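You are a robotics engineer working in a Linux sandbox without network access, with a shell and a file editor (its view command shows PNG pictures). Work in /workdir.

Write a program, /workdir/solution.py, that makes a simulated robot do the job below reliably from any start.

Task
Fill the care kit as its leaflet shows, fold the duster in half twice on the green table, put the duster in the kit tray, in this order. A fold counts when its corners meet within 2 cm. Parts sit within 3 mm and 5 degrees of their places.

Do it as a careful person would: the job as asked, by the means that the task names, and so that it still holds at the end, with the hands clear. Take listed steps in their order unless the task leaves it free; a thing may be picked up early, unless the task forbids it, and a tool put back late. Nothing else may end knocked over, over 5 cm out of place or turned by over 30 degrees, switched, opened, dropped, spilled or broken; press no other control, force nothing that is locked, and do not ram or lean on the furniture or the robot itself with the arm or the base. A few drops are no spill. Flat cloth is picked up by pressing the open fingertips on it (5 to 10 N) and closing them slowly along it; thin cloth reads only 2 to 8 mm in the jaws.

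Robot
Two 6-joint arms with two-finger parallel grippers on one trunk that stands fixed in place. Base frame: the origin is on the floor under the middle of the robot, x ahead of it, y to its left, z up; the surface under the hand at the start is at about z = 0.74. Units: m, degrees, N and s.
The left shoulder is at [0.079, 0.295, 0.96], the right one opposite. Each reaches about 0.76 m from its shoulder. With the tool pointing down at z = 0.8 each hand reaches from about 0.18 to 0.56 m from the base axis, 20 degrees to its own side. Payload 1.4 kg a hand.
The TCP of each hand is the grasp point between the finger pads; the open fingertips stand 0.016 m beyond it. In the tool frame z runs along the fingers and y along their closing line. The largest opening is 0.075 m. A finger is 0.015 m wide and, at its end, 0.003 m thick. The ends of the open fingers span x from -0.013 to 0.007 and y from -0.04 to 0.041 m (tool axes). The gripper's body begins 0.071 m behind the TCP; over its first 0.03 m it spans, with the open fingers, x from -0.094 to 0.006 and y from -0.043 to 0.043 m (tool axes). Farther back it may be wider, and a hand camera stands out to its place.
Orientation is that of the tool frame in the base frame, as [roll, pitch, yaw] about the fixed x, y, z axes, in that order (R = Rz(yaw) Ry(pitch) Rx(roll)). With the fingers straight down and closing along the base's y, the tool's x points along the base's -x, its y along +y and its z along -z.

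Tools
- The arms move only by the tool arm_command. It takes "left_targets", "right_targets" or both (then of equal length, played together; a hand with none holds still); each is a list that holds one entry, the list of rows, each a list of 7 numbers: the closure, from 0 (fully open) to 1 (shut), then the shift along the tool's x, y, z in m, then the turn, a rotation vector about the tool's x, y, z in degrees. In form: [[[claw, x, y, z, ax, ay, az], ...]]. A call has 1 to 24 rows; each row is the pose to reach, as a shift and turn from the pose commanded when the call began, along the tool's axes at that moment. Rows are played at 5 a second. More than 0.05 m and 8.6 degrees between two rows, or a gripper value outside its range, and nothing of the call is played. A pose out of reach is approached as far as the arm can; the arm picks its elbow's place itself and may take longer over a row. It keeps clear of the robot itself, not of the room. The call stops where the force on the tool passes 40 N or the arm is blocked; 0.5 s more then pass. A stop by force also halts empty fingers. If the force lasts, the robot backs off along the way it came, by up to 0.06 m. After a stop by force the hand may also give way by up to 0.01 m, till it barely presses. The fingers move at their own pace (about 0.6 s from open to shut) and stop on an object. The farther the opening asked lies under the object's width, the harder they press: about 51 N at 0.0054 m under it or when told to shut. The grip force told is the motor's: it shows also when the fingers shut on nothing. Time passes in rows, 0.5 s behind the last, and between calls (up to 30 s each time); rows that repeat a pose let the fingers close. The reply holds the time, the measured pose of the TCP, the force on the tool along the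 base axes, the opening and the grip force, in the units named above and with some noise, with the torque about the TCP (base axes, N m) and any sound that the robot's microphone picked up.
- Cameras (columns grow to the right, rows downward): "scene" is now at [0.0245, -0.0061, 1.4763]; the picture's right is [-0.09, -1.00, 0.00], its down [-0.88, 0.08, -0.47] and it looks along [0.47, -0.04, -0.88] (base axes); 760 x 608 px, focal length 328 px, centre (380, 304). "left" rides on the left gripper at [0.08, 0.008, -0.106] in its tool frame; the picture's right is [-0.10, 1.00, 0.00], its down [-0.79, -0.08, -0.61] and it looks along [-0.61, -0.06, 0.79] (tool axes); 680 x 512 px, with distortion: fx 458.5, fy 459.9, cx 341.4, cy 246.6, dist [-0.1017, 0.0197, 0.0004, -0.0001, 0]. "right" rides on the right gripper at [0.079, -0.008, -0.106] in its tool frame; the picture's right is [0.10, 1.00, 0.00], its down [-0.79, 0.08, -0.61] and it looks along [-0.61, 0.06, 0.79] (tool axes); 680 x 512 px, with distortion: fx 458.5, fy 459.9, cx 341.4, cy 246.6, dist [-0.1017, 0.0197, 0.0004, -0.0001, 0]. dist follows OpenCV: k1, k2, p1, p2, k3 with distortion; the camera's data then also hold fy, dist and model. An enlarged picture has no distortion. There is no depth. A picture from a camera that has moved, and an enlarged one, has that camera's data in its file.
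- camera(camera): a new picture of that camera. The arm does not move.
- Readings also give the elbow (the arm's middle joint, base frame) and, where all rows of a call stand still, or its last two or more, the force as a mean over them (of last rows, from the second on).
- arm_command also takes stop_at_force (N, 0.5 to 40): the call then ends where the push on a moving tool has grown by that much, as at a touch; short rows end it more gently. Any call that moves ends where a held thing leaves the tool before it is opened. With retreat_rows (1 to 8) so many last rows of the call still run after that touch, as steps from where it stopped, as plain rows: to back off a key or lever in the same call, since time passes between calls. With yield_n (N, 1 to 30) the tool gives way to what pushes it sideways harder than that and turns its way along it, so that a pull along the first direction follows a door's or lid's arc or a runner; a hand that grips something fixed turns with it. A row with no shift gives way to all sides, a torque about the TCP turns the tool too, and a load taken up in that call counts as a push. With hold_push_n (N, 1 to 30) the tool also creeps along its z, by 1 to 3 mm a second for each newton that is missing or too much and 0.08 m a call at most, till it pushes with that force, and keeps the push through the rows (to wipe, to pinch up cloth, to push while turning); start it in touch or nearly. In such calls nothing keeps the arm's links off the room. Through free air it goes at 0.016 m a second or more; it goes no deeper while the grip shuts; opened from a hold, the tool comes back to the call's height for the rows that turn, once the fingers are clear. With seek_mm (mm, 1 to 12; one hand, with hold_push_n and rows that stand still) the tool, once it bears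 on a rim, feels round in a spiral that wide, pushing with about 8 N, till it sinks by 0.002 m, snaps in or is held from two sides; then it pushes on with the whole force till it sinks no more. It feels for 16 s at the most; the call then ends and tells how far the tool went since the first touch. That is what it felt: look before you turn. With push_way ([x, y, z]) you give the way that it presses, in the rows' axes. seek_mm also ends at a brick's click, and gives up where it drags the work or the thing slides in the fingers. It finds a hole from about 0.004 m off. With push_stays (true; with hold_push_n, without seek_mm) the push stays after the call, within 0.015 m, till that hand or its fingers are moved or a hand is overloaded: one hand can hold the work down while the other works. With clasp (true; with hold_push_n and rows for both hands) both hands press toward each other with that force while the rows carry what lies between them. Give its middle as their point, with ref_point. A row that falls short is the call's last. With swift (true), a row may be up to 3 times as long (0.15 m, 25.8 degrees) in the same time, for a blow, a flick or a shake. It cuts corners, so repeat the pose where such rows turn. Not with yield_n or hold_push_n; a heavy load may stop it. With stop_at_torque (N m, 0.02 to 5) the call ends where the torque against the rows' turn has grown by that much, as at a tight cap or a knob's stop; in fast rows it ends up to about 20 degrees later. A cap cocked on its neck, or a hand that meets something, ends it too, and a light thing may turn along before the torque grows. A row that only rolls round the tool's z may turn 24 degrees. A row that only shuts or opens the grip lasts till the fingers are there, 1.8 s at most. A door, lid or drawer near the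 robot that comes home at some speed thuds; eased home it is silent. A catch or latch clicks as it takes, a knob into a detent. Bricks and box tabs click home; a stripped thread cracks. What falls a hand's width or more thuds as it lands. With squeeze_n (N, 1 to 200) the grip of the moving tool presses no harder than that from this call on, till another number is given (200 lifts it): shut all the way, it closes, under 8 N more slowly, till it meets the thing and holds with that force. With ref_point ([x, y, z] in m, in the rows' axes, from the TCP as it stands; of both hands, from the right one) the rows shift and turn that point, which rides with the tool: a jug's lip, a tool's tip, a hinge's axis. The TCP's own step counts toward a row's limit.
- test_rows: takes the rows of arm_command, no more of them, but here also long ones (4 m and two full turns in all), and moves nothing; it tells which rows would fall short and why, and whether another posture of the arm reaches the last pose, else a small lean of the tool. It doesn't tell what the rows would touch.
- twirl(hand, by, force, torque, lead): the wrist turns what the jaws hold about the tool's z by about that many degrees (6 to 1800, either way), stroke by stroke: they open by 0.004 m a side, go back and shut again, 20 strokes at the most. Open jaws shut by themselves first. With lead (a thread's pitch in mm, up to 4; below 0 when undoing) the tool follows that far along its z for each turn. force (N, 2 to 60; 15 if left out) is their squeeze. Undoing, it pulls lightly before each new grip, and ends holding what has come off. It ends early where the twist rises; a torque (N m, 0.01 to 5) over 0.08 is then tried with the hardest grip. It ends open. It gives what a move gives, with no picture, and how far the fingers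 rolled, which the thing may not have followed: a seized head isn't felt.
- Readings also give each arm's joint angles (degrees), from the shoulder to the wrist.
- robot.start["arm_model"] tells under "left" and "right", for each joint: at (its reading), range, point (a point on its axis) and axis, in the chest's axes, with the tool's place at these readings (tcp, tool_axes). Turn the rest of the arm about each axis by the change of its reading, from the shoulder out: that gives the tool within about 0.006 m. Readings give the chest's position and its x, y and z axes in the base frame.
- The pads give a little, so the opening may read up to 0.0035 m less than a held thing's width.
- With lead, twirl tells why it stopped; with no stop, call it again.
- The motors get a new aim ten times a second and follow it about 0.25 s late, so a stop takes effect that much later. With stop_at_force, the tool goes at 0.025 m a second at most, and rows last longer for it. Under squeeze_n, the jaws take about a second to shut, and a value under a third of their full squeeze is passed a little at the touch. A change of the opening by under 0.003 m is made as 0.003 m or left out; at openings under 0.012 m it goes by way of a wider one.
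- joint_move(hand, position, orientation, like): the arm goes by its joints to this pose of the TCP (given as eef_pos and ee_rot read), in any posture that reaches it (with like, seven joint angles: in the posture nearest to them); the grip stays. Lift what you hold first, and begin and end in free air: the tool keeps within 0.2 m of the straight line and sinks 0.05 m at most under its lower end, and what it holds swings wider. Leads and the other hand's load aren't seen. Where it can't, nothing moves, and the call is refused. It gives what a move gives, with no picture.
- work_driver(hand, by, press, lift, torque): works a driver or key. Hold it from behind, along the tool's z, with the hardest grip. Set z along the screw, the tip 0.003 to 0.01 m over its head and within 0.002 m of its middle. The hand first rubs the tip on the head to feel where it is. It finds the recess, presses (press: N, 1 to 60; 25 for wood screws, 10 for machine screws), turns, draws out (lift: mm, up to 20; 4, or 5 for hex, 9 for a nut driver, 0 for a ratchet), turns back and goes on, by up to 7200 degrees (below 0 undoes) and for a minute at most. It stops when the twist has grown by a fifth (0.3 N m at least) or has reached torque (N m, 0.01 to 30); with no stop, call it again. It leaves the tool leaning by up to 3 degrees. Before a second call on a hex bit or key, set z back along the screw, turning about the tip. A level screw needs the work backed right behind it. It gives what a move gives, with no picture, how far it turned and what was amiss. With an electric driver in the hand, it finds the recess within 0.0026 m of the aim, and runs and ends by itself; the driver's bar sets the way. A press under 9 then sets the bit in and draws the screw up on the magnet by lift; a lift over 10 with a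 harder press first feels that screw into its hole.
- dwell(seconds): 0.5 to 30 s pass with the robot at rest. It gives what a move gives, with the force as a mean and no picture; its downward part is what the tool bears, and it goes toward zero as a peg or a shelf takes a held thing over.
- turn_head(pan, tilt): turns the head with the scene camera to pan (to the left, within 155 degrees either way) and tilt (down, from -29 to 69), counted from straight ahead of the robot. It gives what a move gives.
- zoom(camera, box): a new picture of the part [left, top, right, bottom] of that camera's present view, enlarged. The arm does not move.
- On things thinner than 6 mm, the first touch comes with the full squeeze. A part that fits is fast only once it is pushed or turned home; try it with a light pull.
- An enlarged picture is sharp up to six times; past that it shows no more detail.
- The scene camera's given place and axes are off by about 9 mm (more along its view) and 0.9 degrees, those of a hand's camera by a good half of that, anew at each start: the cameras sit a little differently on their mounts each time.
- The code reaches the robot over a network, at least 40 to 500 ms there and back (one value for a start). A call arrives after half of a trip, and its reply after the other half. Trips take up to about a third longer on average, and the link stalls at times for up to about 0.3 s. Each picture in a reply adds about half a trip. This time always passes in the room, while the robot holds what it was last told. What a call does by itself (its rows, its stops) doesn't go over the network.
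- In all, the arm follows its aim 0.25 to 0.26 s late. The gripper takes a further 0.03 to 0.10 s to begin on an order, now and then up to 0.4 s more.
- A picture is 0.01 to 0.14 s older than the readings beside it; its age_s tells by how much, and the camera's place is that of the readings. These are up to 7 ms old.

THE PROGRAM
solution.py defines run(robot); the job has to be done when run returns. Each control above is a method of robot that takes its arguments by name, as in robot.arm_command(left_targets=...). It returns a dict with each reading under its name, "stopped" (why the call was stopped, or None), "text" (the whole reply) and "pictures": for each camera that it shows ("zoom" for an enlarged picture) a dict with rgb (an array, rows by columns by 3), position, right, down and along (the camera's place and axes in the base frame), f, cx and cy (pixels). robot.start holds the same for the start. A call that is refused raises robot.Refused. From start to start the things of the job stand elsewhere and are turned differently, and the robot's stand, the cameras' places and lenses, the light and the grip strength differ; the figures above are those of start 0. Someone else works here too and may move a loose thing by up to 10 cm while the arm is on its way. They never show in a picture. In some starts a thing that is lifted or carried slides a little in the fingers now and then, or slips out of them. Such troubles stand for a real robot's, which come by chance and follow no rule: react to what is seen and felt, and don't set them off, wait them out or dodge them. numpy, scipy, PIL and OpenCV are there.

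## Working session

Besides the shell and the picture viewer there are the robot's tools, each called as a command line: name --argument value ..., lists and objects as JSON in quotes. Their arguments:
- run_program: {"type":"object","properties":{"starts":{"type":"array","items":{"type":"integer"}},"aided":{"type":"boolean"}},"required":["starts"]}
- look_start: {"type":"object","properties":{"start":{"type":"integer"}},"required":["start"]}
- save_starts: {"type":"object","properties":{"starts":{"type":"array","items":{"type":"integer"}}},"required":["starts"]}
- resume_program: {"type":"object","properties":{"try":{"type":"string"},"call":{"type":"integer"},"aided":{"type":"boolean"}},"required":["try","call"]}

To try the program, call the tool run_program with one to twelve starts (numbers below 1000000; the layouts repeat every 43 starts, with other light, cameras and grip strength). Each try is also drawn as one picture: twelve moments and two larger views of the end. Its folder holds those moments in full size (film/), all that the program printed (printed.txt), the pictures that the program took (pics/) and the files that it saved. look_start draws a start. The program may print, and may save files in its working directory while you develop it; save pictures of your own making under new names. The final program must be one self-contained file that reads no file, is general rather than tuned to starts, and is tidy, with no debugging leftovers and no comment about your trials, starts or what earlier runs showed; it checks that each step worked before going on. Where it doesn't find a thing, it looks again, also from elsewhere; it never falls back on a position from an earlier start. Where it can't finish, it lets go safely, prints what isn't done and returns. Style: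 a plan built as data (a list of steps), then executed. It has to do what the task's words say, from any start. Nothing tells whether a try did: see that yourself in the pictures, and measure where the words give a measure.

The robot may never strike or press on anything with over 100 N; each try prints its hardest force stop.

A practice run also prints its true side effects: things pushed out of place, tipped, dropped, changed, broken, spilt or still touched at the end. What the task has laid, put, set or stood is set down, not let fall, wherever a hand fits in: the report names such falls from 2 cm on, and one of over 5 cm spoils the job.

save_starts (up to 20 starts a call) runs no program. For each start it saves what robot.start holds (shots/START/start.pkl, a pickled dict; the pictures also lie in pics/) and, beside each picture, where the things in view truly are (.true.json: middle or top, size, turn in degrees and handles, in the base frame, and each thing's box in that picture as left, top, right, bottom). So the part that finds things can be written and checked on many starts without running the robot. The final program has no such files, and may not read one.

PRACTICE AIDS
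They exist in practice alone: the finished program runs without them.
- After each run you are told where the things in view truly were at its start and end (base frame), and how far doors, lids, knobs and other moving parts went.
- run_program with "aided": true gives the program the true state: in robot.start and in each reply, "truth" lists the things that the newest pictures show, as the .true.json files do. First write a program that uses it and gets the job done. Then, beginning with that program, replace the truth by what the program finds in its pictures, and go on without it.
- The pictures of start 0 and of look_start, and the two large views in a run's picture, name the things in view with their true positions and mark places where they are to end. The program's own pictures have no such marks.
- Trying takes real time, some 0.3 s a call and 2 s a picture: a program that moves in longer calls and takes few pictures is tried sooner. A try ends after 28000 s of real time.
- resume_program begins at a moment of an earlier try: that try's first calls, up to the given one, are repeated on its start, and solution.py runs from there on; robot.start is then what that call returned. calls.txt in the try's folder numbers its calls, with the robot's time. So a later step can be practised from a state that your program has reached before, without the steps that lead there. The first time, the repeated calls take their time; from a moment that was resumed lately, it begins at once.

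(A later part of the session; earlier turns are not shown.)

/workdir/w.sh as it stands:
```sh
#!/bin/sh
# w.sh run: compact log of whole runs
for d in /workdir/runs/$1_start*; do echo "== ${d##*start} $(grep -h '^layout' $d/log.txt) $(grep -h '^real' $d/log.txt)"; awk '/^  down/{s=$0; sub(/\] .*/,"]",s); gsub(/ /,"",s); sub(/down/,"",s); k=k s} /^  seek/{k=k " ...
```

run_program --starts '[102,128,97,113,87,91]' --aided true

```text
start 102: the program ran to its end; ended at 915 s after 525 calls; force stops 0; side effects: none; picture: runs/112_start102/film.png
truly, at the start (base frame, m): polish tin middle [0.394, 0.354, 0.755], turned -149.0 degrees; oil bottle middle [0.559, 0.301, 0.779], turned -73.0 degrees; buffing brush middle [0.585, 0.22, 0.759], turned 54.0 degrees; filler stick middle [0.23, 0.373, 0.765], turned -14.0 degrees; filler stick middle [0.336, 0.285, 0.765], turned -47.0 degrees; duster middle [0.4, 0.08, 0.74], its own corners [[0.229, 0.242, 0.741], [0.24, -0.081, 0.741], [0.563, -0.076, 0.741], [0.552, 0.247, 0.741]], 100% lying open; green table top [0.485, 0.03, 0.74], turned -90.0 degrees; kit tray top [0.339, -0.236, 0.745], turned -90.0 degrees; kit tray middle [0.38, -0.236, 0.753], turned -90.0 degrees; care kit leaflet middle [0.679, -0.117, 0.873], turned -88.0 degrees
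truly, at the end (base frame, m): polish tin middle [0.496, -0.155, 0.76], turned 133.0 degrees; oil bottle middle [0.494, -0.215, 0.784], turned -130.0 degrees; buffing brush middle [0.493, -0.267, 0.764], turned -81.0 degrees; filler stick middle [0.496, -0.306, 0.77], turned 7.0 degrees; filler stick middle [0.494, -0.335, 0.77], turned 154.0 degrees; duster middle [0.333, -0.234, 0.751], its own corners [[0.41, -0.161, 0.753], [0.406, -0.162, 0.746], [0.407, -0.157, 0.747], [0.41, -0.16, 0.748]], 25% lying open; green table top [0.485, 0.03, 0.74], turned -90.0 degrees; kit tray top [0.339, -0.236, 0.745], turned -90.0 degrees

start 128: the program ran to its end; ended at 623 s after 489 calls; force stops 0; side effects: none; picture: runs/112_start128/film.png
truly, at the start (base frame, m): polish tin middle [0.5, 0.431, 0.755], turned -86.0 degrees; oil bottle middle [0.38, 0.442, 0.779], turned -64.0 degrees; buffing brush middle [0.495, 0.345, 0.759], turned 79.0 degrees; filler stick middle [0.392, 0.381, 0.765], turned 72.0 degrees; filler stick middle [0.755, 0.374, 0.765], turned 83.0 degrees; duster middle [0.528, 0.115, 0.74], its own corners [[0.358, 0.279, 0.741], [0.366, -0.044, 0.741], [0.689, -0.042, 0.741], [0.681, 0.281, 0.741]], 100% lying open; green table top [0.635, 0.08, 0.74], turned -90.0 degrees; kit tray top [0.489, -0.186, 0.745], turned -90.0 degrees; kit tray middle [0.53, -0.186, 0.753], turned -90.0 degrees
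truly, at the end (base frame, m): polish tin middle [0.643, -0.105, 0.76], turned -163.0 degrees; oil bottle middle [0.643, -0.165, 0.784], turned -125.0 degrees; buffing brush middle [0.644, -0.217, 0.764], turned 42.0 degrees; filler stick middle [0.643, -0.254, 0.77], turned -68.0 degrees; filler stick middle [0.643, -0.288, 0.77], turned 60.0 degrees; duster middle [0.444, 0.126, 0.742], its own corners [[0.523, 0.292, 0.741], [0.514, -0.031, 0.741], [0.512, -0.038, 0.741], [0.52, 0.284, 0.742]], 52% lying open; green table top [0.635, 0.08, 0.74], turned -90.0 degrees; kit tray top [0.489, -0.186, 0.745], turned -90.0 degrees

start 97: the program ran to its end; ended at 758 s after 548 calls; force stops 0; side effects: none; picture: runs/112_start97/film.png
truly, at the start (base frame, m): polish tin middle [0.354, 0.162, 0.755], turned -110.0 degrees; oil bottle middle [0.483, 0.226, 0.779], turned -18.0 degrees; buffing brush middle [0.65, 0.237, 0.759], turned -38.0 degrees; filler stick middle [0.592, 0.128, 0.765], turned 153.0 degrees; filler stick middle [0.503, 0.136, 0.765], turned -172.0 degrees; duster middle [0.488, -0.079, 0.74], its own corners [[0.325, 0.092, 0.741], [0.32, -0.232, 0.741], [0.643, -0.243, 0.741], [0.648, 0.08, 0.741]], 100% lying open; green table top [0.585, -0.12, 0.74], turned -90.0 degrees; kit tray top [0.439, -0.386, 0.745], turned -90.0 degrees; kit tray middle [0.48, -0.386, 0.753], turned -90.0 degrees
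truly, at the end (base frame, m): polish tin middle [0.592, -0.304, 0.76], turned -168.0 degrees; oil bottle middle [0.593, -0.364, 0.784], turned -129.0 degrees; buffing brush middle [0.593, -0.415, 0.764], turned -60.0 degrees; filler stick middle [0.593, -0.455, 0.77], turned 19.0 degrees; filler stick middle [0.594, -0.484, 0.77], turned 49.0 degrees; duster middle [0.433, -0.385, 0.75], its own corners [[0.505, -0.308, 0.749], [0.5, -0.302, 0.746], [0.504, -0.304, 0.746], [0.503, -0.308, 0.747]], 26% lying open; green table top [0.585, -0.12, 0.74], turned -90.0 degrees; kit tray top [0.439, -0.386, 0.745], turned -90.0 degrees

start 113: the program ran to its end; ended at 796 s after 520 calls; force stops 0; side effects: none; picture: runs/112_start113/film.png
truly, at the start (base frame, m): polish tin middle [0.417, 0.148, 0.755], turned -64.0 degrees; oil bottle middle [0.382, 0.221, 0.779], turned 175.0 degrees; buffing brush middle [0.72, 0.247, 0.759], turned 121.0 degrees; filler stick middle [0.648, 0.2, 0.765], turned -154.0 degrees; filler stick middle [0.585, 0.283, 0.765], turned 63.0 degrees; duster middle [0.459, -0.087, 0.74], its own corners [[0.286, 0.073, 0.741], [0.301, -0.25, 0.741], [0.624, -0.241, 0.741], [0.608, 0.082, 0.741]], 100% lying open; green table top [0.585, -0.12, 0.74], turned -90.0 degrees; kit tray top [0.439, -0.386, 0.745], turned -90.0 degrees; kit tray middle [0.48, -0.386, 0.753], turned -90.0 degrees
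truly, at the end (base frame, m): polish tin middle [0.594, -0.304, 0.76], turned -126.0 degrees; oil bottle middle [0.595, -0.364, 0.784], turned 68.0 degrees; buffing brush middle [0.595, -0.417, 0.764], turned 80.0 degrees; filler stick middle [0.593, -0.456, 0.77], turned 64.0 degrees; filler stick middle [0.594, -0.485, 0.77], turned -93.0 degrees; duster middle [0.429, -0.377, 0.75], its own corners [[0.496, -0.305, 0.755], [0.501, -0.289, 0.746], [0.512, -0.309, 0.746], [0.492, -0.32, 0.748]], 26% lying open; green table top [0.585, -0.12, 0.74], turned -90.0 degrees; kit tray top [0.439, -0.386, 0.745], turned -90.0 degrees

start 87: the program ran to its end; ended at 655 s after 504 calls; force stops 0; side effects: none; picture: runs/112_start87/film.png
truly, at the start (base frame, m): polish tin middle [0.694, 0.239, 0.755], turned 79.0 degrees; oil bottle middle [0.355, 0.224, 0.779], turned 74.0 degrees; buffing brush middle [0.427, 0.22, 0.759], turned 0.0 degrees; filler stick middle [0.423, 0.29, 0.765], turned 12.0 degrees; filler stick middle [0.315, 0.274, 0.765], turned -44.0 degrees; duster middle [0.499, -0.004, 0.74], its own corners [[0.328, 0.159, 0.741], [0.338, -0.164, 0.741], [0.661, -0.16, 0.741], [0.651, 0.162, 0.741]], 100% lying open; green table top [0.585, -0.07, 0.74], turned -90.0 degrees; kit tray top [0.439, -0.336, 0.745], turned -90.0 degrees; kit tray middle [0.48, -0.336, 0.753], turned -90.0 degrees
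truly, at the end (base frame, m): polish tin middle [0.595, -0.254, 0.76], turned 5.0 degrees; oil bottle middle [0.596, -0.314, 0.784], turned -27.0 degrees; buffing brush middle [0.595, -0.367, 0.764], turned -21.0 degrees; filler stick middle [0.595, -0.405, 0.77], turned -131.0 degrees; filler stick middle [0.594, -0.435, 0.77], turned 175.0 degrees; duster middle [0.433, -0.33, 0.752], its own corners [[0.509, -0.259, 0.751], [0.498, -0.245, 0.746], [0.504, -0.252, 0.746], [0.506, -0.255, 0.749]], 24% lying open; green table top [0.585, -0.07, 0.74], turned -90.0 degrees; kit tray top [0.439, -0.336, 0.745], turned -90.0 degrees

start 91: the program ran to its end; ended at 701 s after 567 calls; force stops 0; side effects: none; picture: runs/112_start91/film.png
truly, at the start (base frame, m): polish tin middle [0.406, 0.334, 0.755], turned 29.0 degrees; oil bottle middle [0.355, 0.238, 0.779], turned -70.0 degrees; buffing brush middle [0.59, 0.336, 0.759], turned -144.0 degrees; filler stick middle [0.502, 0.237, 0.765], turned 102.0 degrees; filler stick middle [0.717, 0.093, 0.765], turned -97.0 degrees; duster middle [0.474, 0.029, 0.74], its own corners [[0.291, 0.18, 0.741], [0.324, -0.142, 0.741], [0.646, -0.116, 0.741], [0.613, 0.206, 0.741]], 100% lying open; green table top [0.585, -0.02, 0.74], turned -90.0 degrees; kit tray top [0.439, -0.286, 0.745], turned -90.0 degrees; kit tray middle [0.48, -0.286, 0.753], turned -90.0 degrees
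truly, at the end (base frame, m): polish tin middle [0.595, -0.204, 0.76], turned -52.0 degrees; oil bottle middle [0.594, -0.263, 0.784], turned -111.0 degrees; buffing brush middle [0.595, -0.316, 0.764], turned 63.0 degrees; filler stick middle [0.596, -0.354, 0.77], turned -41.0 degrees; filler stick middle [0.596, -0.384, 0.77], turned 116.0 degrees; duster middle [0.432, -0.282, 0.751], its own corners [[0.513, -0.21, 0.749], [0.493, -0.194, 0.746], [0.502, -0.206, 0.747], [0.507, -0.211, 0.748]], 25% lying open; green table top [0.585, -0.02, 0.74], turned -90.0 degrees; kit tray top [0.441, -0.285, 0.745], turned -90.0 degrees
```

```bash
cd /workdir && ./w.sh 112
```

```text
== 102 layout 16 real 1126
Trouble seat the dark filler stick: the right hand was stopped: stopped in row 16 (right hand): the held thing left the tool; the commanded pose is no
[1.5,-0.3,-11.5] | [0.0,0.5,-9.8] | [-1.5,-0.5,-11.6] | [0.9,-0.1,-10.1] | [0.3,-0.6,-12.7] | 
fold1 GAPS [-3,-7] [6,-8] angle -91
turned GAPS [4,-6] [7,7] angle -7
  FOLD2 top 32 S 14.8 [[1,-13,-7],[4,-7,-7],[6,-8,-5]]
  nipped top 38 S 10.3 [[4,-7,-5],[6,-1,-4],[9,-4,-3]]
  TRAY top 40 S 8.1 [[-4,-1,-7],[-3,4,-6],[0,1,-5]]
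  corner [71,75,3]
== 113 layout 27 real 988
[0.1,0.6,-9.4] | [0.3,-0.1,-11.4] | [-0.1,-0.2,-10.0] | [-1.1,0.1,-11.7] | [-0.1,0.2,-11.5] | 
fold1 GAPS [-3,-6] [0,-5] angle -90
turned GAPS [2,-4] [5,2] angle -3
  FOLD2 top 28 S 22.0 [[17,-12,-7],[18,-10,-6],[-1,-17,-5]]
  nipped top 42 S 21.0 [[17,-4,-7],[18,-3,-6],[-1,-12,-5]]
  TRAY top 35 S 32.3 [[5,16,-9],[16,-4,-9],[-4,-15,-7]]
  corner [61,79,4]
== 128 layout 42 real 710
[-0.3,-0.8,-4.8][-0.0,1.2,-11.1] | [-2.3,0.1,-12.0] | [-0.3,0.8,-10.9] | [1.2,-0.3,-1.0][-0.7,-1.3,-1.1][-8.1,-8.6,-3.7][-1.8,1.3,-9.8] | [0.1,-0.9,-12.5] | 
fold1 GAPS [-3,-7] [-1,-7] angle -89
      3 Trouble turn the duster for its second fold: the robot refused a call: row 17 steps farther than a row can; nothing moved.
FAILED turn the duster for its second fold
turned GAPS [-3,-8] [-2,-7] angle -91
== 87 layout 1 real 867
[1.2,-0.5,-9.9] | [-0.0,-0.3,-10.2] | [0.3,-0.5,-11.2] | [0.9,-0.0,-7.6] | [0.3,0.2,-9.1] | 
fold1 GAPS [-3,-6] [1,-5] angle -89
turned GAPS [3,-5] [6,1] angle -4
  FOLD2 top 27 S 10.9 [[1,-9,-6],[4,-7,-5],[6,-5,-3]]
  nipped top 34 S 12.4 [[7,2,-3],[10,2,-2],[12,3,-1]]
  TRAY top 45 S 18.5 [[-11,14,-5],[-5,7,-5],[-3,4,-2]]
  corner [65,82,3]
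== 91 layout 5 real 908
Trouble seat the light filler stick: the light filler stick is no longer where it was.
[-1.1,0.0,-11.3] | [-1.6,-0.2,-3.0][-0.5,-0.1,-8.0] | [0.3,0.2,-4.3][-0.7,-0.4,-3.4][0.2,-1.1,-11.0] | [-0.8,0.4,-11.7] | [-0.8,-0.4,-10.3] | 
fold1 GAPS [-4,-5] [1,-5] angle -90
turned GAPS [3,-5] [5,1] angle -6
  FOLD2 top 24 S 13.3 [[0,-13,-3],[2,-13,-2],[3,-11,0]]
  nipped top 30 S 6.4 [[1,-5,-3],[2,-5,-2],[4,-5,0]]
  TRAY top 42 S 25.8 [[-20,16,-3],[-11,4,-2],[-6,-1,-1]]
  corner [63,79,3]
== 97 layout 11 real 987
[-1.4,0.4,-11.0] | [-0.7,0.6,-9.6] | [-1.1,0.5,-5.6][-1.2,1.3,-5.8][-0.3,1.3,-6.1] | [-1.2,0.5,-6.0][-1.2,0.9,-8.7] | [-0.8,-0.0,1.4][-0.3,-0.8,-7.9] | 
fold1 GAPS [-3,-6] [1,-5] angle -89
turned GAPS [3,-4] [6,1] angle -6
  FOLD2 top 24 S 9.6 [[1,-7,-3],[5,-8,-2],[5,-8,-1]]
  nipped top 36 S 7.7 [[4,0,-3],[7,-1,-3],[6,-4,-2]]
  TRAY top 29 S 8.4 [[-5,6,-3],[-1,4,-3],[-2,0,-2]]
  corner [64,79,2]
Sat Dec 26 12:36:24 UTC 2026
```

```bash
cd /workdir && wc -l src/* && cat src/j_fold.py && cat src/k_plan.py
```

```text
   12 src/a_head.py
  124 src/b_geom.py
  143 src/c_view.py
  148 src/d_things.py
  138 src/d_tray.py
  292 src/e_arm.py
  185 src/g_cell.py
  312 src/h_kit.py
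  207 src/i_cloth.py
  240 src/j_fold.py
   64 src/k_plan.py
 1865 total


# ---------------------------------------------------------------- folding and stowing the duster

MIDDLE_PINCH = Pinch(0.045, 8, ease_at=0.017)
END_PINCH = Pinch(0.046, 10, outside=0.006, rise=0.0014, level_to=0.046, advance=0.3)
STACK_PINCH = Pinch(0.058, 9, outside=0.006, rise=0.003, level_to=0.03)
END_LEAN, LAYING_TILT = 28, -25
HEM, HEM_HEIGHT, CARRYING_HEIGHT = 0.029, 0.028, 0.06
OPEN, STRIP, SQUARE = (1, 1), (1, 0.5), (0.5, 0.5)
COMPARTMENT, COMPARTMENT_SIZE = np.array([-0.041, 0.0, TRAY_FLOOR]), np.array([0.222, 0.224])


def expect(cell, shape):
    if not has_shape(cell, *shape):
        raise Trouble("the duster does not lie as this step needs it")


def is_folded(cell, shape):
    cell.survey_duster()
    return has_shape(cell, *shape)


def take_middle(cell, poses):
    """Pinches up one ridge between both hands."""
    hover(cell, poses, MIDDLE_PINCH.opening)
    for force in (8, 9, 10):
        pinch(cell, poses, MIDDLE_PINCH._replace(force=force))
        poses = {arm: pose for arm, pose in poses.items() if not holds_cloth(arm)}
        if not poses:
            return
        follow(cell, [{arm: arm.pose.shifted(UP * 0.02) for arm in poses}], 0.01)
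        cell.grip(list(poses), MIDDLE_PINCH.opening)
    raise Trouble("the fingers did not catch the duster")


def fold_across(cell):
    """Lifts the duster by its middle line until both halves hang, and lays them down toward the robot."""
    def hands(at, tilt, line=LEFT):
        return facing(cell, at, line, half, 16, tilt)

    expect(cell, OPEN)
    corners, middle, across, along = lie_of_duster(cell)
    middle, half = middle - along * 0.001, norm(corners[0] + corners[3] - corners[1] - corners[2]) / 4 - 0.023
    end = np.array([np.clip(0.35, cell.table[0] - 0.258, cell.table[0] - 0.178), max(0.0, cell.table[1] + 0.045), TABLE_Z + 0.008])
    top = at_height(end + AHEAD * 0.21, TABLE_Z + 0.175)
    take_middle(cell, {arm: level_hand(cell, arm, middle + across * half * arm.side, bearing(-across * arm.side), 16, 35)
                       for arm in cell.arms})
    half = norm(cell.left.pose.outward(TIP) - cell.right.pose.outward(TIP)) / 2 + 0.001
    follow(cell, [{arm: arm.pose.shifted(UP * 0.03) for arm in cell.arms},
                  hands(at_height(middle * 0.7 + top * 0.3, top[2]), 0, across), hands(top, 12)], 0.02)
    check_hold(cell.arms)
    follow(cell, [hands((top + end) / 2 + (0.01, 0, -0.008), 18), hands(end + (0.02, 0, 0.006), 30), hands(end, 30)], 0.012)
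    let_go(cell, cell.arms, 0.022, [(0.012, AHEAD * -0.003), (0.05, AHEAD * -0.006)])
    withdraw(cell, cell.arms)


def strip_lie(cell):
    """The strip's middle and the bearing of its length, and the place that it is folded at."""
    corners, middle, across, along = lie_of_duster(cell)
    turn = bearing(along if norm(corners[3] - corners[0]) > norm(corners[1] - corners[0]) else -across)
    return middle, turn, np.array([max(0.398, cell.table[0] - 0.105), max(0.0, cell.table[1] + 0.025), TABLE_Z])


def runs_ahead(cell):
    cell.survey_duster()
    middle, turn, goal = strip_lie(cell)
    print('   strip', ints(middle - goal), round(turn)) #D
    return abs(turn) < 12 and norm(middle - goal) < 0.04


def turn_strip(cell):
    """Turns the folded strip with two fingertips until it runs away from the robot, its open side to the left."""
    def hand(arm, share):
        tip = middle + (goal - middle) * (min(1.0, 1.5 * share), np.clip(2 * share - 1, 0, 1), 0.0)
        tip = tip - arm.side * toward(turn * (1 - share) - 15) * (0.1 + 0.002 * share)
        straight = arm.heading_to(tip)
        heading = 0.45 * straight - 0.55 * 90 * arm.side
        poses = [hand_at(tip, np.interp(lean, (34, 48), (heading, straight)), lean) for lean in range(22, 45)]
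        return next((pose for pose in poses if arm.reaches(pose, 0.015)), hand_at(tip, straight, 44))

    expect(cell, STRIP)
    middle, turn, goal = strip_lie(cell)
    shares = np.linspace(0, 1, 5 + int(max(abs(turn) / 5, norm(goal - middle) / 0.008)))
    slide(cell, [{arm: hand(arm, share) for arm in cell.arms} for share in shares], 0.0)


def take_near_end(cell, corners, along, across):
    """Pinches both layers at both near corners of the strip. Returns how far the open corner stands out beside the left hand."""
    def poses_for(arms):
        return {arm: edge_pose(cell, arm, edges[arm], along, bearing(-across * arm.side), END_LEAN, grip) for arm in arms}

    def caught(arm):
        left_behind = glance(cell, arm)(grid(edges[arm], along, (0.003, 0.016), across, (-0.008, 0.008))) > 0.5
        print('   left behind', arm.name, round(left_behind.mean(), 2), ints(arm.pose.outward(TIP) - edges[arm])); tag(cell, f'{arm.name}lift{len(V.setdefault("n", []))}') #D
        return holds_cloth(arm) and left_behind.mean() < 0.2

    corner, grip = corners[0], END_PINCH
    grip = grip._replace(**V.get('end', {})) #D
    edges = {cell.left: rim_point(cell, corner - across * 0.014, along), cell.right: rim_point(cell, corners[1] + across * 0.009, along)}
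    hover(cell, poses_for(cell.arms), grip.opening)
    empty = cell.arms
    for _ in range(3):
        for arm in empty:
            cover = glance(cell, arm)
            tag(cell, f'{arm.name}hover{len(V.setdefault("n", []))}') #D
            if arm is cell.left:
                corner = corner_seen(cover, corner, -along, across, 0.03)
            edge = edge_seen(cover, corner - across * 0.014 if arm is cell.left else edges[arm], along)
            print('   edge', arm.name, edge is not None and ints(edge - edges[arm]), 'corner', ints(corner - corners[0])) #D
            edges[arm] = edges[arm] if edge is None else edge
        pinch(cell, poses_for(empty), grip, along, across * 0.005)
        D = cloth(cell, 'pinched', corner + along * .16, .25); print('  pinched far', ints((D[2] - D[1])[:2]), 'moved', ints((D[1] - corners[3])[:2])) #D
        low = {arm: arm.pose.shifted(UP * 0.004) for arm in cell.arms}
        ahead = max(0.024 - (pose.outward(TIP) - edges[arm]) @ along for arm, pose in low.items())
        follow(cell, [{arm: pose.shifted(UP * 0.022 + along * max(ahead, 0.004)) for arm, pose in low.items()}], 0.008)
        empty = [arm for arm in cell.arms if not caught(arm)]
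        D = cloth(cell, 'lifted', corner, .1); print('  held', rel(D[NEAR], cell.left.pose.outward(TIP), along, across), 'far', ints((D[2] - D[1])[:2])); V['n'].append(1) #D
        if not empty:
            return (corner - cell.left.pose.outward(TIP)) @ across
        follow(cell, [low], 0.008)
        grip = grip._replace(rise=grip.rise + 0.0005)
        let_go(cell, empty, grip.opening, [(0.0, UP * 0.025)])
    raise Trouble("the fingers did not catch both layers of the duster")


def far_end(cell, near, along, across):
    """The strip's far open corner and the way along its far edge to the left, as the left hand's camera sees them."""
    cover = glance(cell, cell.left)
    corner = corner_seen(cover, near, along, across, 0.06)
    points = [edge_seen(cover, corner - across * way, -along) for way in np.arange(0.01, 0.125, 0.005)]
    points = np.array([point - corner for point in points if point is not None])
    print('   far edge points', len(points)); tag(cell, 'far') #D
    if len(points) < 8:
        return corner, across
    skew, offset = stats.theilslopes(points @ along, points @ across)[:2]
    return corner + along * offset, unit(across + along * np.clip(skew, -0.1, 0.1))


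def fold_lengthwise(cell):
    """Lays the strip's near end over on its far end.

    The pinch leaves the hem standing up. So the hands take it anew by its faces, bend it back, and lay it down again.
    """
    def hands(ahead, height, tilt):
        return facing(cell, end + along * ahead + UP * height, across, half, END_LEAN, tilt)

    expect(cell, STRIP)
    corners, _, _, along = lie_of_duster(cell)
    across = np.cross(UP, along)
    beside = take_near_end(cell, corners, along, across)
    left, right = (at_height(arm.pose.outward(TIP), TABLE_Z) for arm in cell.arms)
    start, half = (left + right) / 2, (left - right) @ across / 2
    end = start + along * (max(0.378, cell.table[0] - 0.143, min(cell.table[0] - 0.121, 0.43)) - start[0]) / along[0]
    back = (start - end) @ along
    follow(cell, [hands((back - 0.125) / 2, 0.095, 10), hands(-0.125, 0.17, 12)], 0.015)
    follow(cell, [hands(-0.1, 0.135, 5), hands(-0.07, 0.075, LAYING_TILT * 0.7), hands(-0.04, 0.03, LAYING_TILT),
                  hands(-0.015, 0.016, LAYING_TILT), hands(0.0, 0.012, LAYING_TILT)], 0.012)

    cell.grip(cell.arms, 0.026, 4, limp=True)
    cell.left.opening = cell.right.opening = 0.044
    follow(cell, [hands(0.011, 0.014, LAYING_TILT / 2), hands(0.018, 0.014, 0)], 0.005)
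    cell.settle(hands(0.018, 0.008, 0), 0.001, 2)
    cell.grip(cell.arms, 0.0, 8, limp=True)
    cell.grip(cell.arms, 0.0, limp=True)
    check_hold(cell.arms)
    corner, far_edge = far_end(cell, end + along * 0.06 + across * (half + 0.015), along, across)
    D = cloth(cell, 'regrip', end, .13); print('  regrip', mm([a.width for a in cell.arms]), 'held', rel(D[NEAR], cell.left.pose.outward(TIP), along, across), 'beside', mm(beside), 'far', rel(D[FAR], end + across * half, along, across)) #D
    end = at_height(corner - along * 0.06 - across * (half + beside), TABLE_Z)
    follow(cell, [hands(0.008, 0.03, 0), hands(-0.028, 0.035, LAYING_TILT * 0.4), hands(-0.047, 0.022, LAYING_TILT),
                  hands(-0.047, 0.01, LAYING_TILT)], 0.008)
    follow(cell, [hands(-0.047, 0.04, LAYING_TILT / 2), hands(-0.005, 0.042, 0)], 0.012)

    with suppress(Trouble):
        corner, far_edge = far_end(cell, corner, along, across)
    D = cloth(cell, 'look', end, .13); print('  look', rel(D[FAR], end + across * half, along, across), 'seen', rel(corner[None], end + across * half, along, across), 'skew', round(bearing(far_edge) - bearing(across), 1)) #D
    across, along = far_edge, np.cross(far_edge, UP)
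    end = at_height(corner - along * HEM - across * (half + beside - 0.008), TABLE_Z)
    laid = hands(0.0, HEM_HEIGHT, LAYING_TILT)
    follow(cell, [hands(-0.025, HEM_HEIGHT + 0.014, LAYING_TILT / 2), hands(-0.01, HEM_HEIGHT + 0.006, LAYING_TILT), laid], 0.01)
    cell.settle(laid, 0.0015, 2)
    D = cloth(cell, 'relaid', end, .13); glance(cell, cell.left); tag(cell, 'relaidh'); print('  relaid', rel(D, at_height(cell.left.pose.outward(TIP), TABLE_Z), along, across), 'tip', ints(cell.left.pose.outward(TIP) - end - across * half), 'tilt', round(np.degrees(np.arcsin(cell.left.pose.axes[2, 1])))) #D
    let_go(cell, cell.arms, 0.036, [(0.0, UP * 0.03 + along * 0.006)])
    withdraw(cell, cell.arms)


def take_square(cell, arm):
    """Pinches all four layers at the folded duster's closed right side. Returns the fingertips' place from its middle."""
    corners, middle, across, _ = lie_of_duster(cell)
    along = np.cross(across, UP)
    edge = rim_point(cell, corners[1] + along * 0.065, across)
    grip = STACK_PINCH
    grip = grip._replace(**V.get('stack', {})) #D
    pose = edge_pose(cell, arm, edge, across, bearing(along), 4, grip)
    hover(cell, {arm: pose}, grip.opening)
    pinch(cell, {arm: pose}, grip, across)
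    state(cell, 'nipped', middle, .13) #D
    taken = arm.pose
    follow(cell, [{arm: arm.drawn_in(taken.shifted(UP * 0.03))}], 0.008)
    left_behind = glance(cell, arm)(grid(edge, across, (0.004, 0.016), along, (0.0, 0.02))) > 0.5
    tag(cell, 'nip'); print('   nip', round(left_behind.mean(), 2), mm(arm.width)) #D
    check_hold([arm])
    if arm.width < 0.0023 and left_behind.mean() > 0.6:
        raise Trouble("the fingers did not catch all layers of the duster")
    return taken.outward(TIP) - middle, pose.axes, along


def draw_into_tray(cell, arm):
    """Takes the folded duster by its closed right side and draws it low over the tray's wall."""
    def hand(at, height, left):
        return {arm: arm.drawn_in(placing(TIP, at + UP * height + tray.axes[:, 1] * left, turn @ axes))}

    expect(cell, SQUARE)
    tray, (offset, axes, along) = level_pose(cell.tray), take_square(cell, arm)
    turn = about_z(bearing(tray.axes[:, 0]) - bearing(along))
    start, goal = at_height(arm.pose.outward(TIP), TABLE_Z), tray.outward(COMPARTMENT) + turn @ flat(offset)
    follow(cell, [hand(start, CARRYING_HEIGHT * 0.8, -0.01), hand(start, CARRYING_HEIGHT, -0.03),
                  hand(goal, CARRYING_HEIGHT - 0.005, CARRYING_HEIGHT)], 0.008)
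    state(cell, 'across', tray.outward(COMPARTMENT + LEFT * .07), .17) #D
    follow(cell, [hand(goal, height, 0.007 + 0.8 * height) for height in (0.035, 0.016, 0.008)], 0.008)
    let_go(cell, [arm], 0.04, [(0.012, np.zeros(3)), (0.05, np.zeros(3))])
    withdraw(cell, [arm])


def stow(cell):
    """Brings the folded duster into the tray, or slides it to the middle if it lies there over a wall."""
    arm, goal = cell.right, level_pose(cell.tray).outward(COMPARTMENT)
    middle = at_height(lie_of_duster(cell)[1], TRAY_FLOOR)
    if norm(goal - middle) > 0.09:
        return draw_into_tray(cell, arm)
    pose = level_hand(cell, arm, middle + UP * 0.004, 0, 4)
    slide(cell, [{arm: pose.shifted((goal - middle) * share)} for share in np.linspace(0, 1, 10)], 0.05)


def is_stowed(cell):
    cell.survey_tray()
    folded = is_folded(cell, SQUARE)
    outline = (level_pose(cell.tray).inward(cell.rim[0]) - COMPARTMENT)[:, :2]
    print('   in tray', ints(outline.min(0)), ints(outline.max(0))) #D
    return folded and (np.abs(outline - (0.006, -0.006)) < COMPARTMENT_SIZE / 2 + 0.002).all()


# ---------------------------------------------------------------- the plan

# done looks whether the aim is reached; act works toward it from what done has seen, at most so many times.
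Step = namedtuple("Step", "aim act done tries")


def plan(cell):
    return [
        Step("find the green table", cell.survey_table, lambda: cell.table is not None, 2),
        *(Step(f"calibrate the {arm.name} arm", partial(cell.calibrate, arm), partial(getattr, arm, "calibrated"), 3) for arm in cell.arms),
        *(Step(f"seat the {part.name}", partial(seat, cell, part), partial(is_seated, cell, part), 7) for part in PARTS),
        Step("fold the duster in half", partial(fold_across, cell), partial(is_folded, cell, STRIP), 3),
        Step("turn the duster for its second fold", partial(turn_strip, cell), partial(runs_ahead, cell), 3),
        Step("fold the duster in half again", partial(fold_lengthwise, cell), partial(is_folded, cell, SQUARE), 3),
        Step("put the duster in the kit tray", partial(stow, cell), partial(is_stowed, cell), 4),
        Step("end with the hands clear and every part in its hole", cell.park_both, partial(kit_is_full, cell), 1),
    ]


def empty_hands(cell):
    """Sets down what the hands still hold, and raises them."""
    with_cloth = [arm for arm in cell.arms if arm not in cell.loads and arm.opening == 0 and holds_cloth(arm)]
    if with_cloth:
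        lowest = min(arm.pose.outward(TIP)[2] for arm in with_cloth)
        floor = WALL_TOP if clearance(cell, at_height(cell.right.pose.at, TABLE_Z)[None]) < 0.02 else TABLE_Z
        cell.move({arm: [arm.pose.shifted(UP * min(0.0, floor + 0.006 - lowest))] for arm in with_cloth}, 0.012, limp=True)
        cell.grip(with_cloth, 0.03, 5, limp=True)
    for arm in cell.arms:
        load = cell.loads.get(arm)
        if load and holds(arm, load.part):
            set_on_duster(cell, arm, load)
        cell.loads.pop(arm, None)
        if arm.pose.at[2] < TRAVEL_Z - 0.01:
            cell.grip([arm], min(WIDEST, arm.width + 0.008), squeeze_n=200, limp=True)
            cell.move({arm: [arm.pose.shifted(UP * 0.025), arm.drawn_in(arm.pose.raised_to(TRAVEL_Z))]}, 0.015, limp=True)


def carry_out(cell, step):
    """Works at a step until its aim is seen to be reached. Returns whether it is."""
    for tries_left in range(step.tries, -1, -1):
        try:
            empty_hands(cell)
            if step.done():
                return True
            if tries_left:
                step.act()
        except (Trouble, ValueError) as trouble:
            print(f"Trouble on the way to {step.aim}: {trouble}.")
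            if not isinstance(trouble, Trouble): print(traceback.format_exc()[-500:]) #D
    return False


def run(robot):
    cell = Cell(robot)
    steps = plan(cell)
    while steps and carry_out(cell, steps[0]):
        print(f"Done: {steps.pop(0).aim}.")
    for step in steps:
        print(f"Not done: {step.aim}.")
    with suppress(Trouble):
        empty_hands(cell)
        cell.park_both()
```

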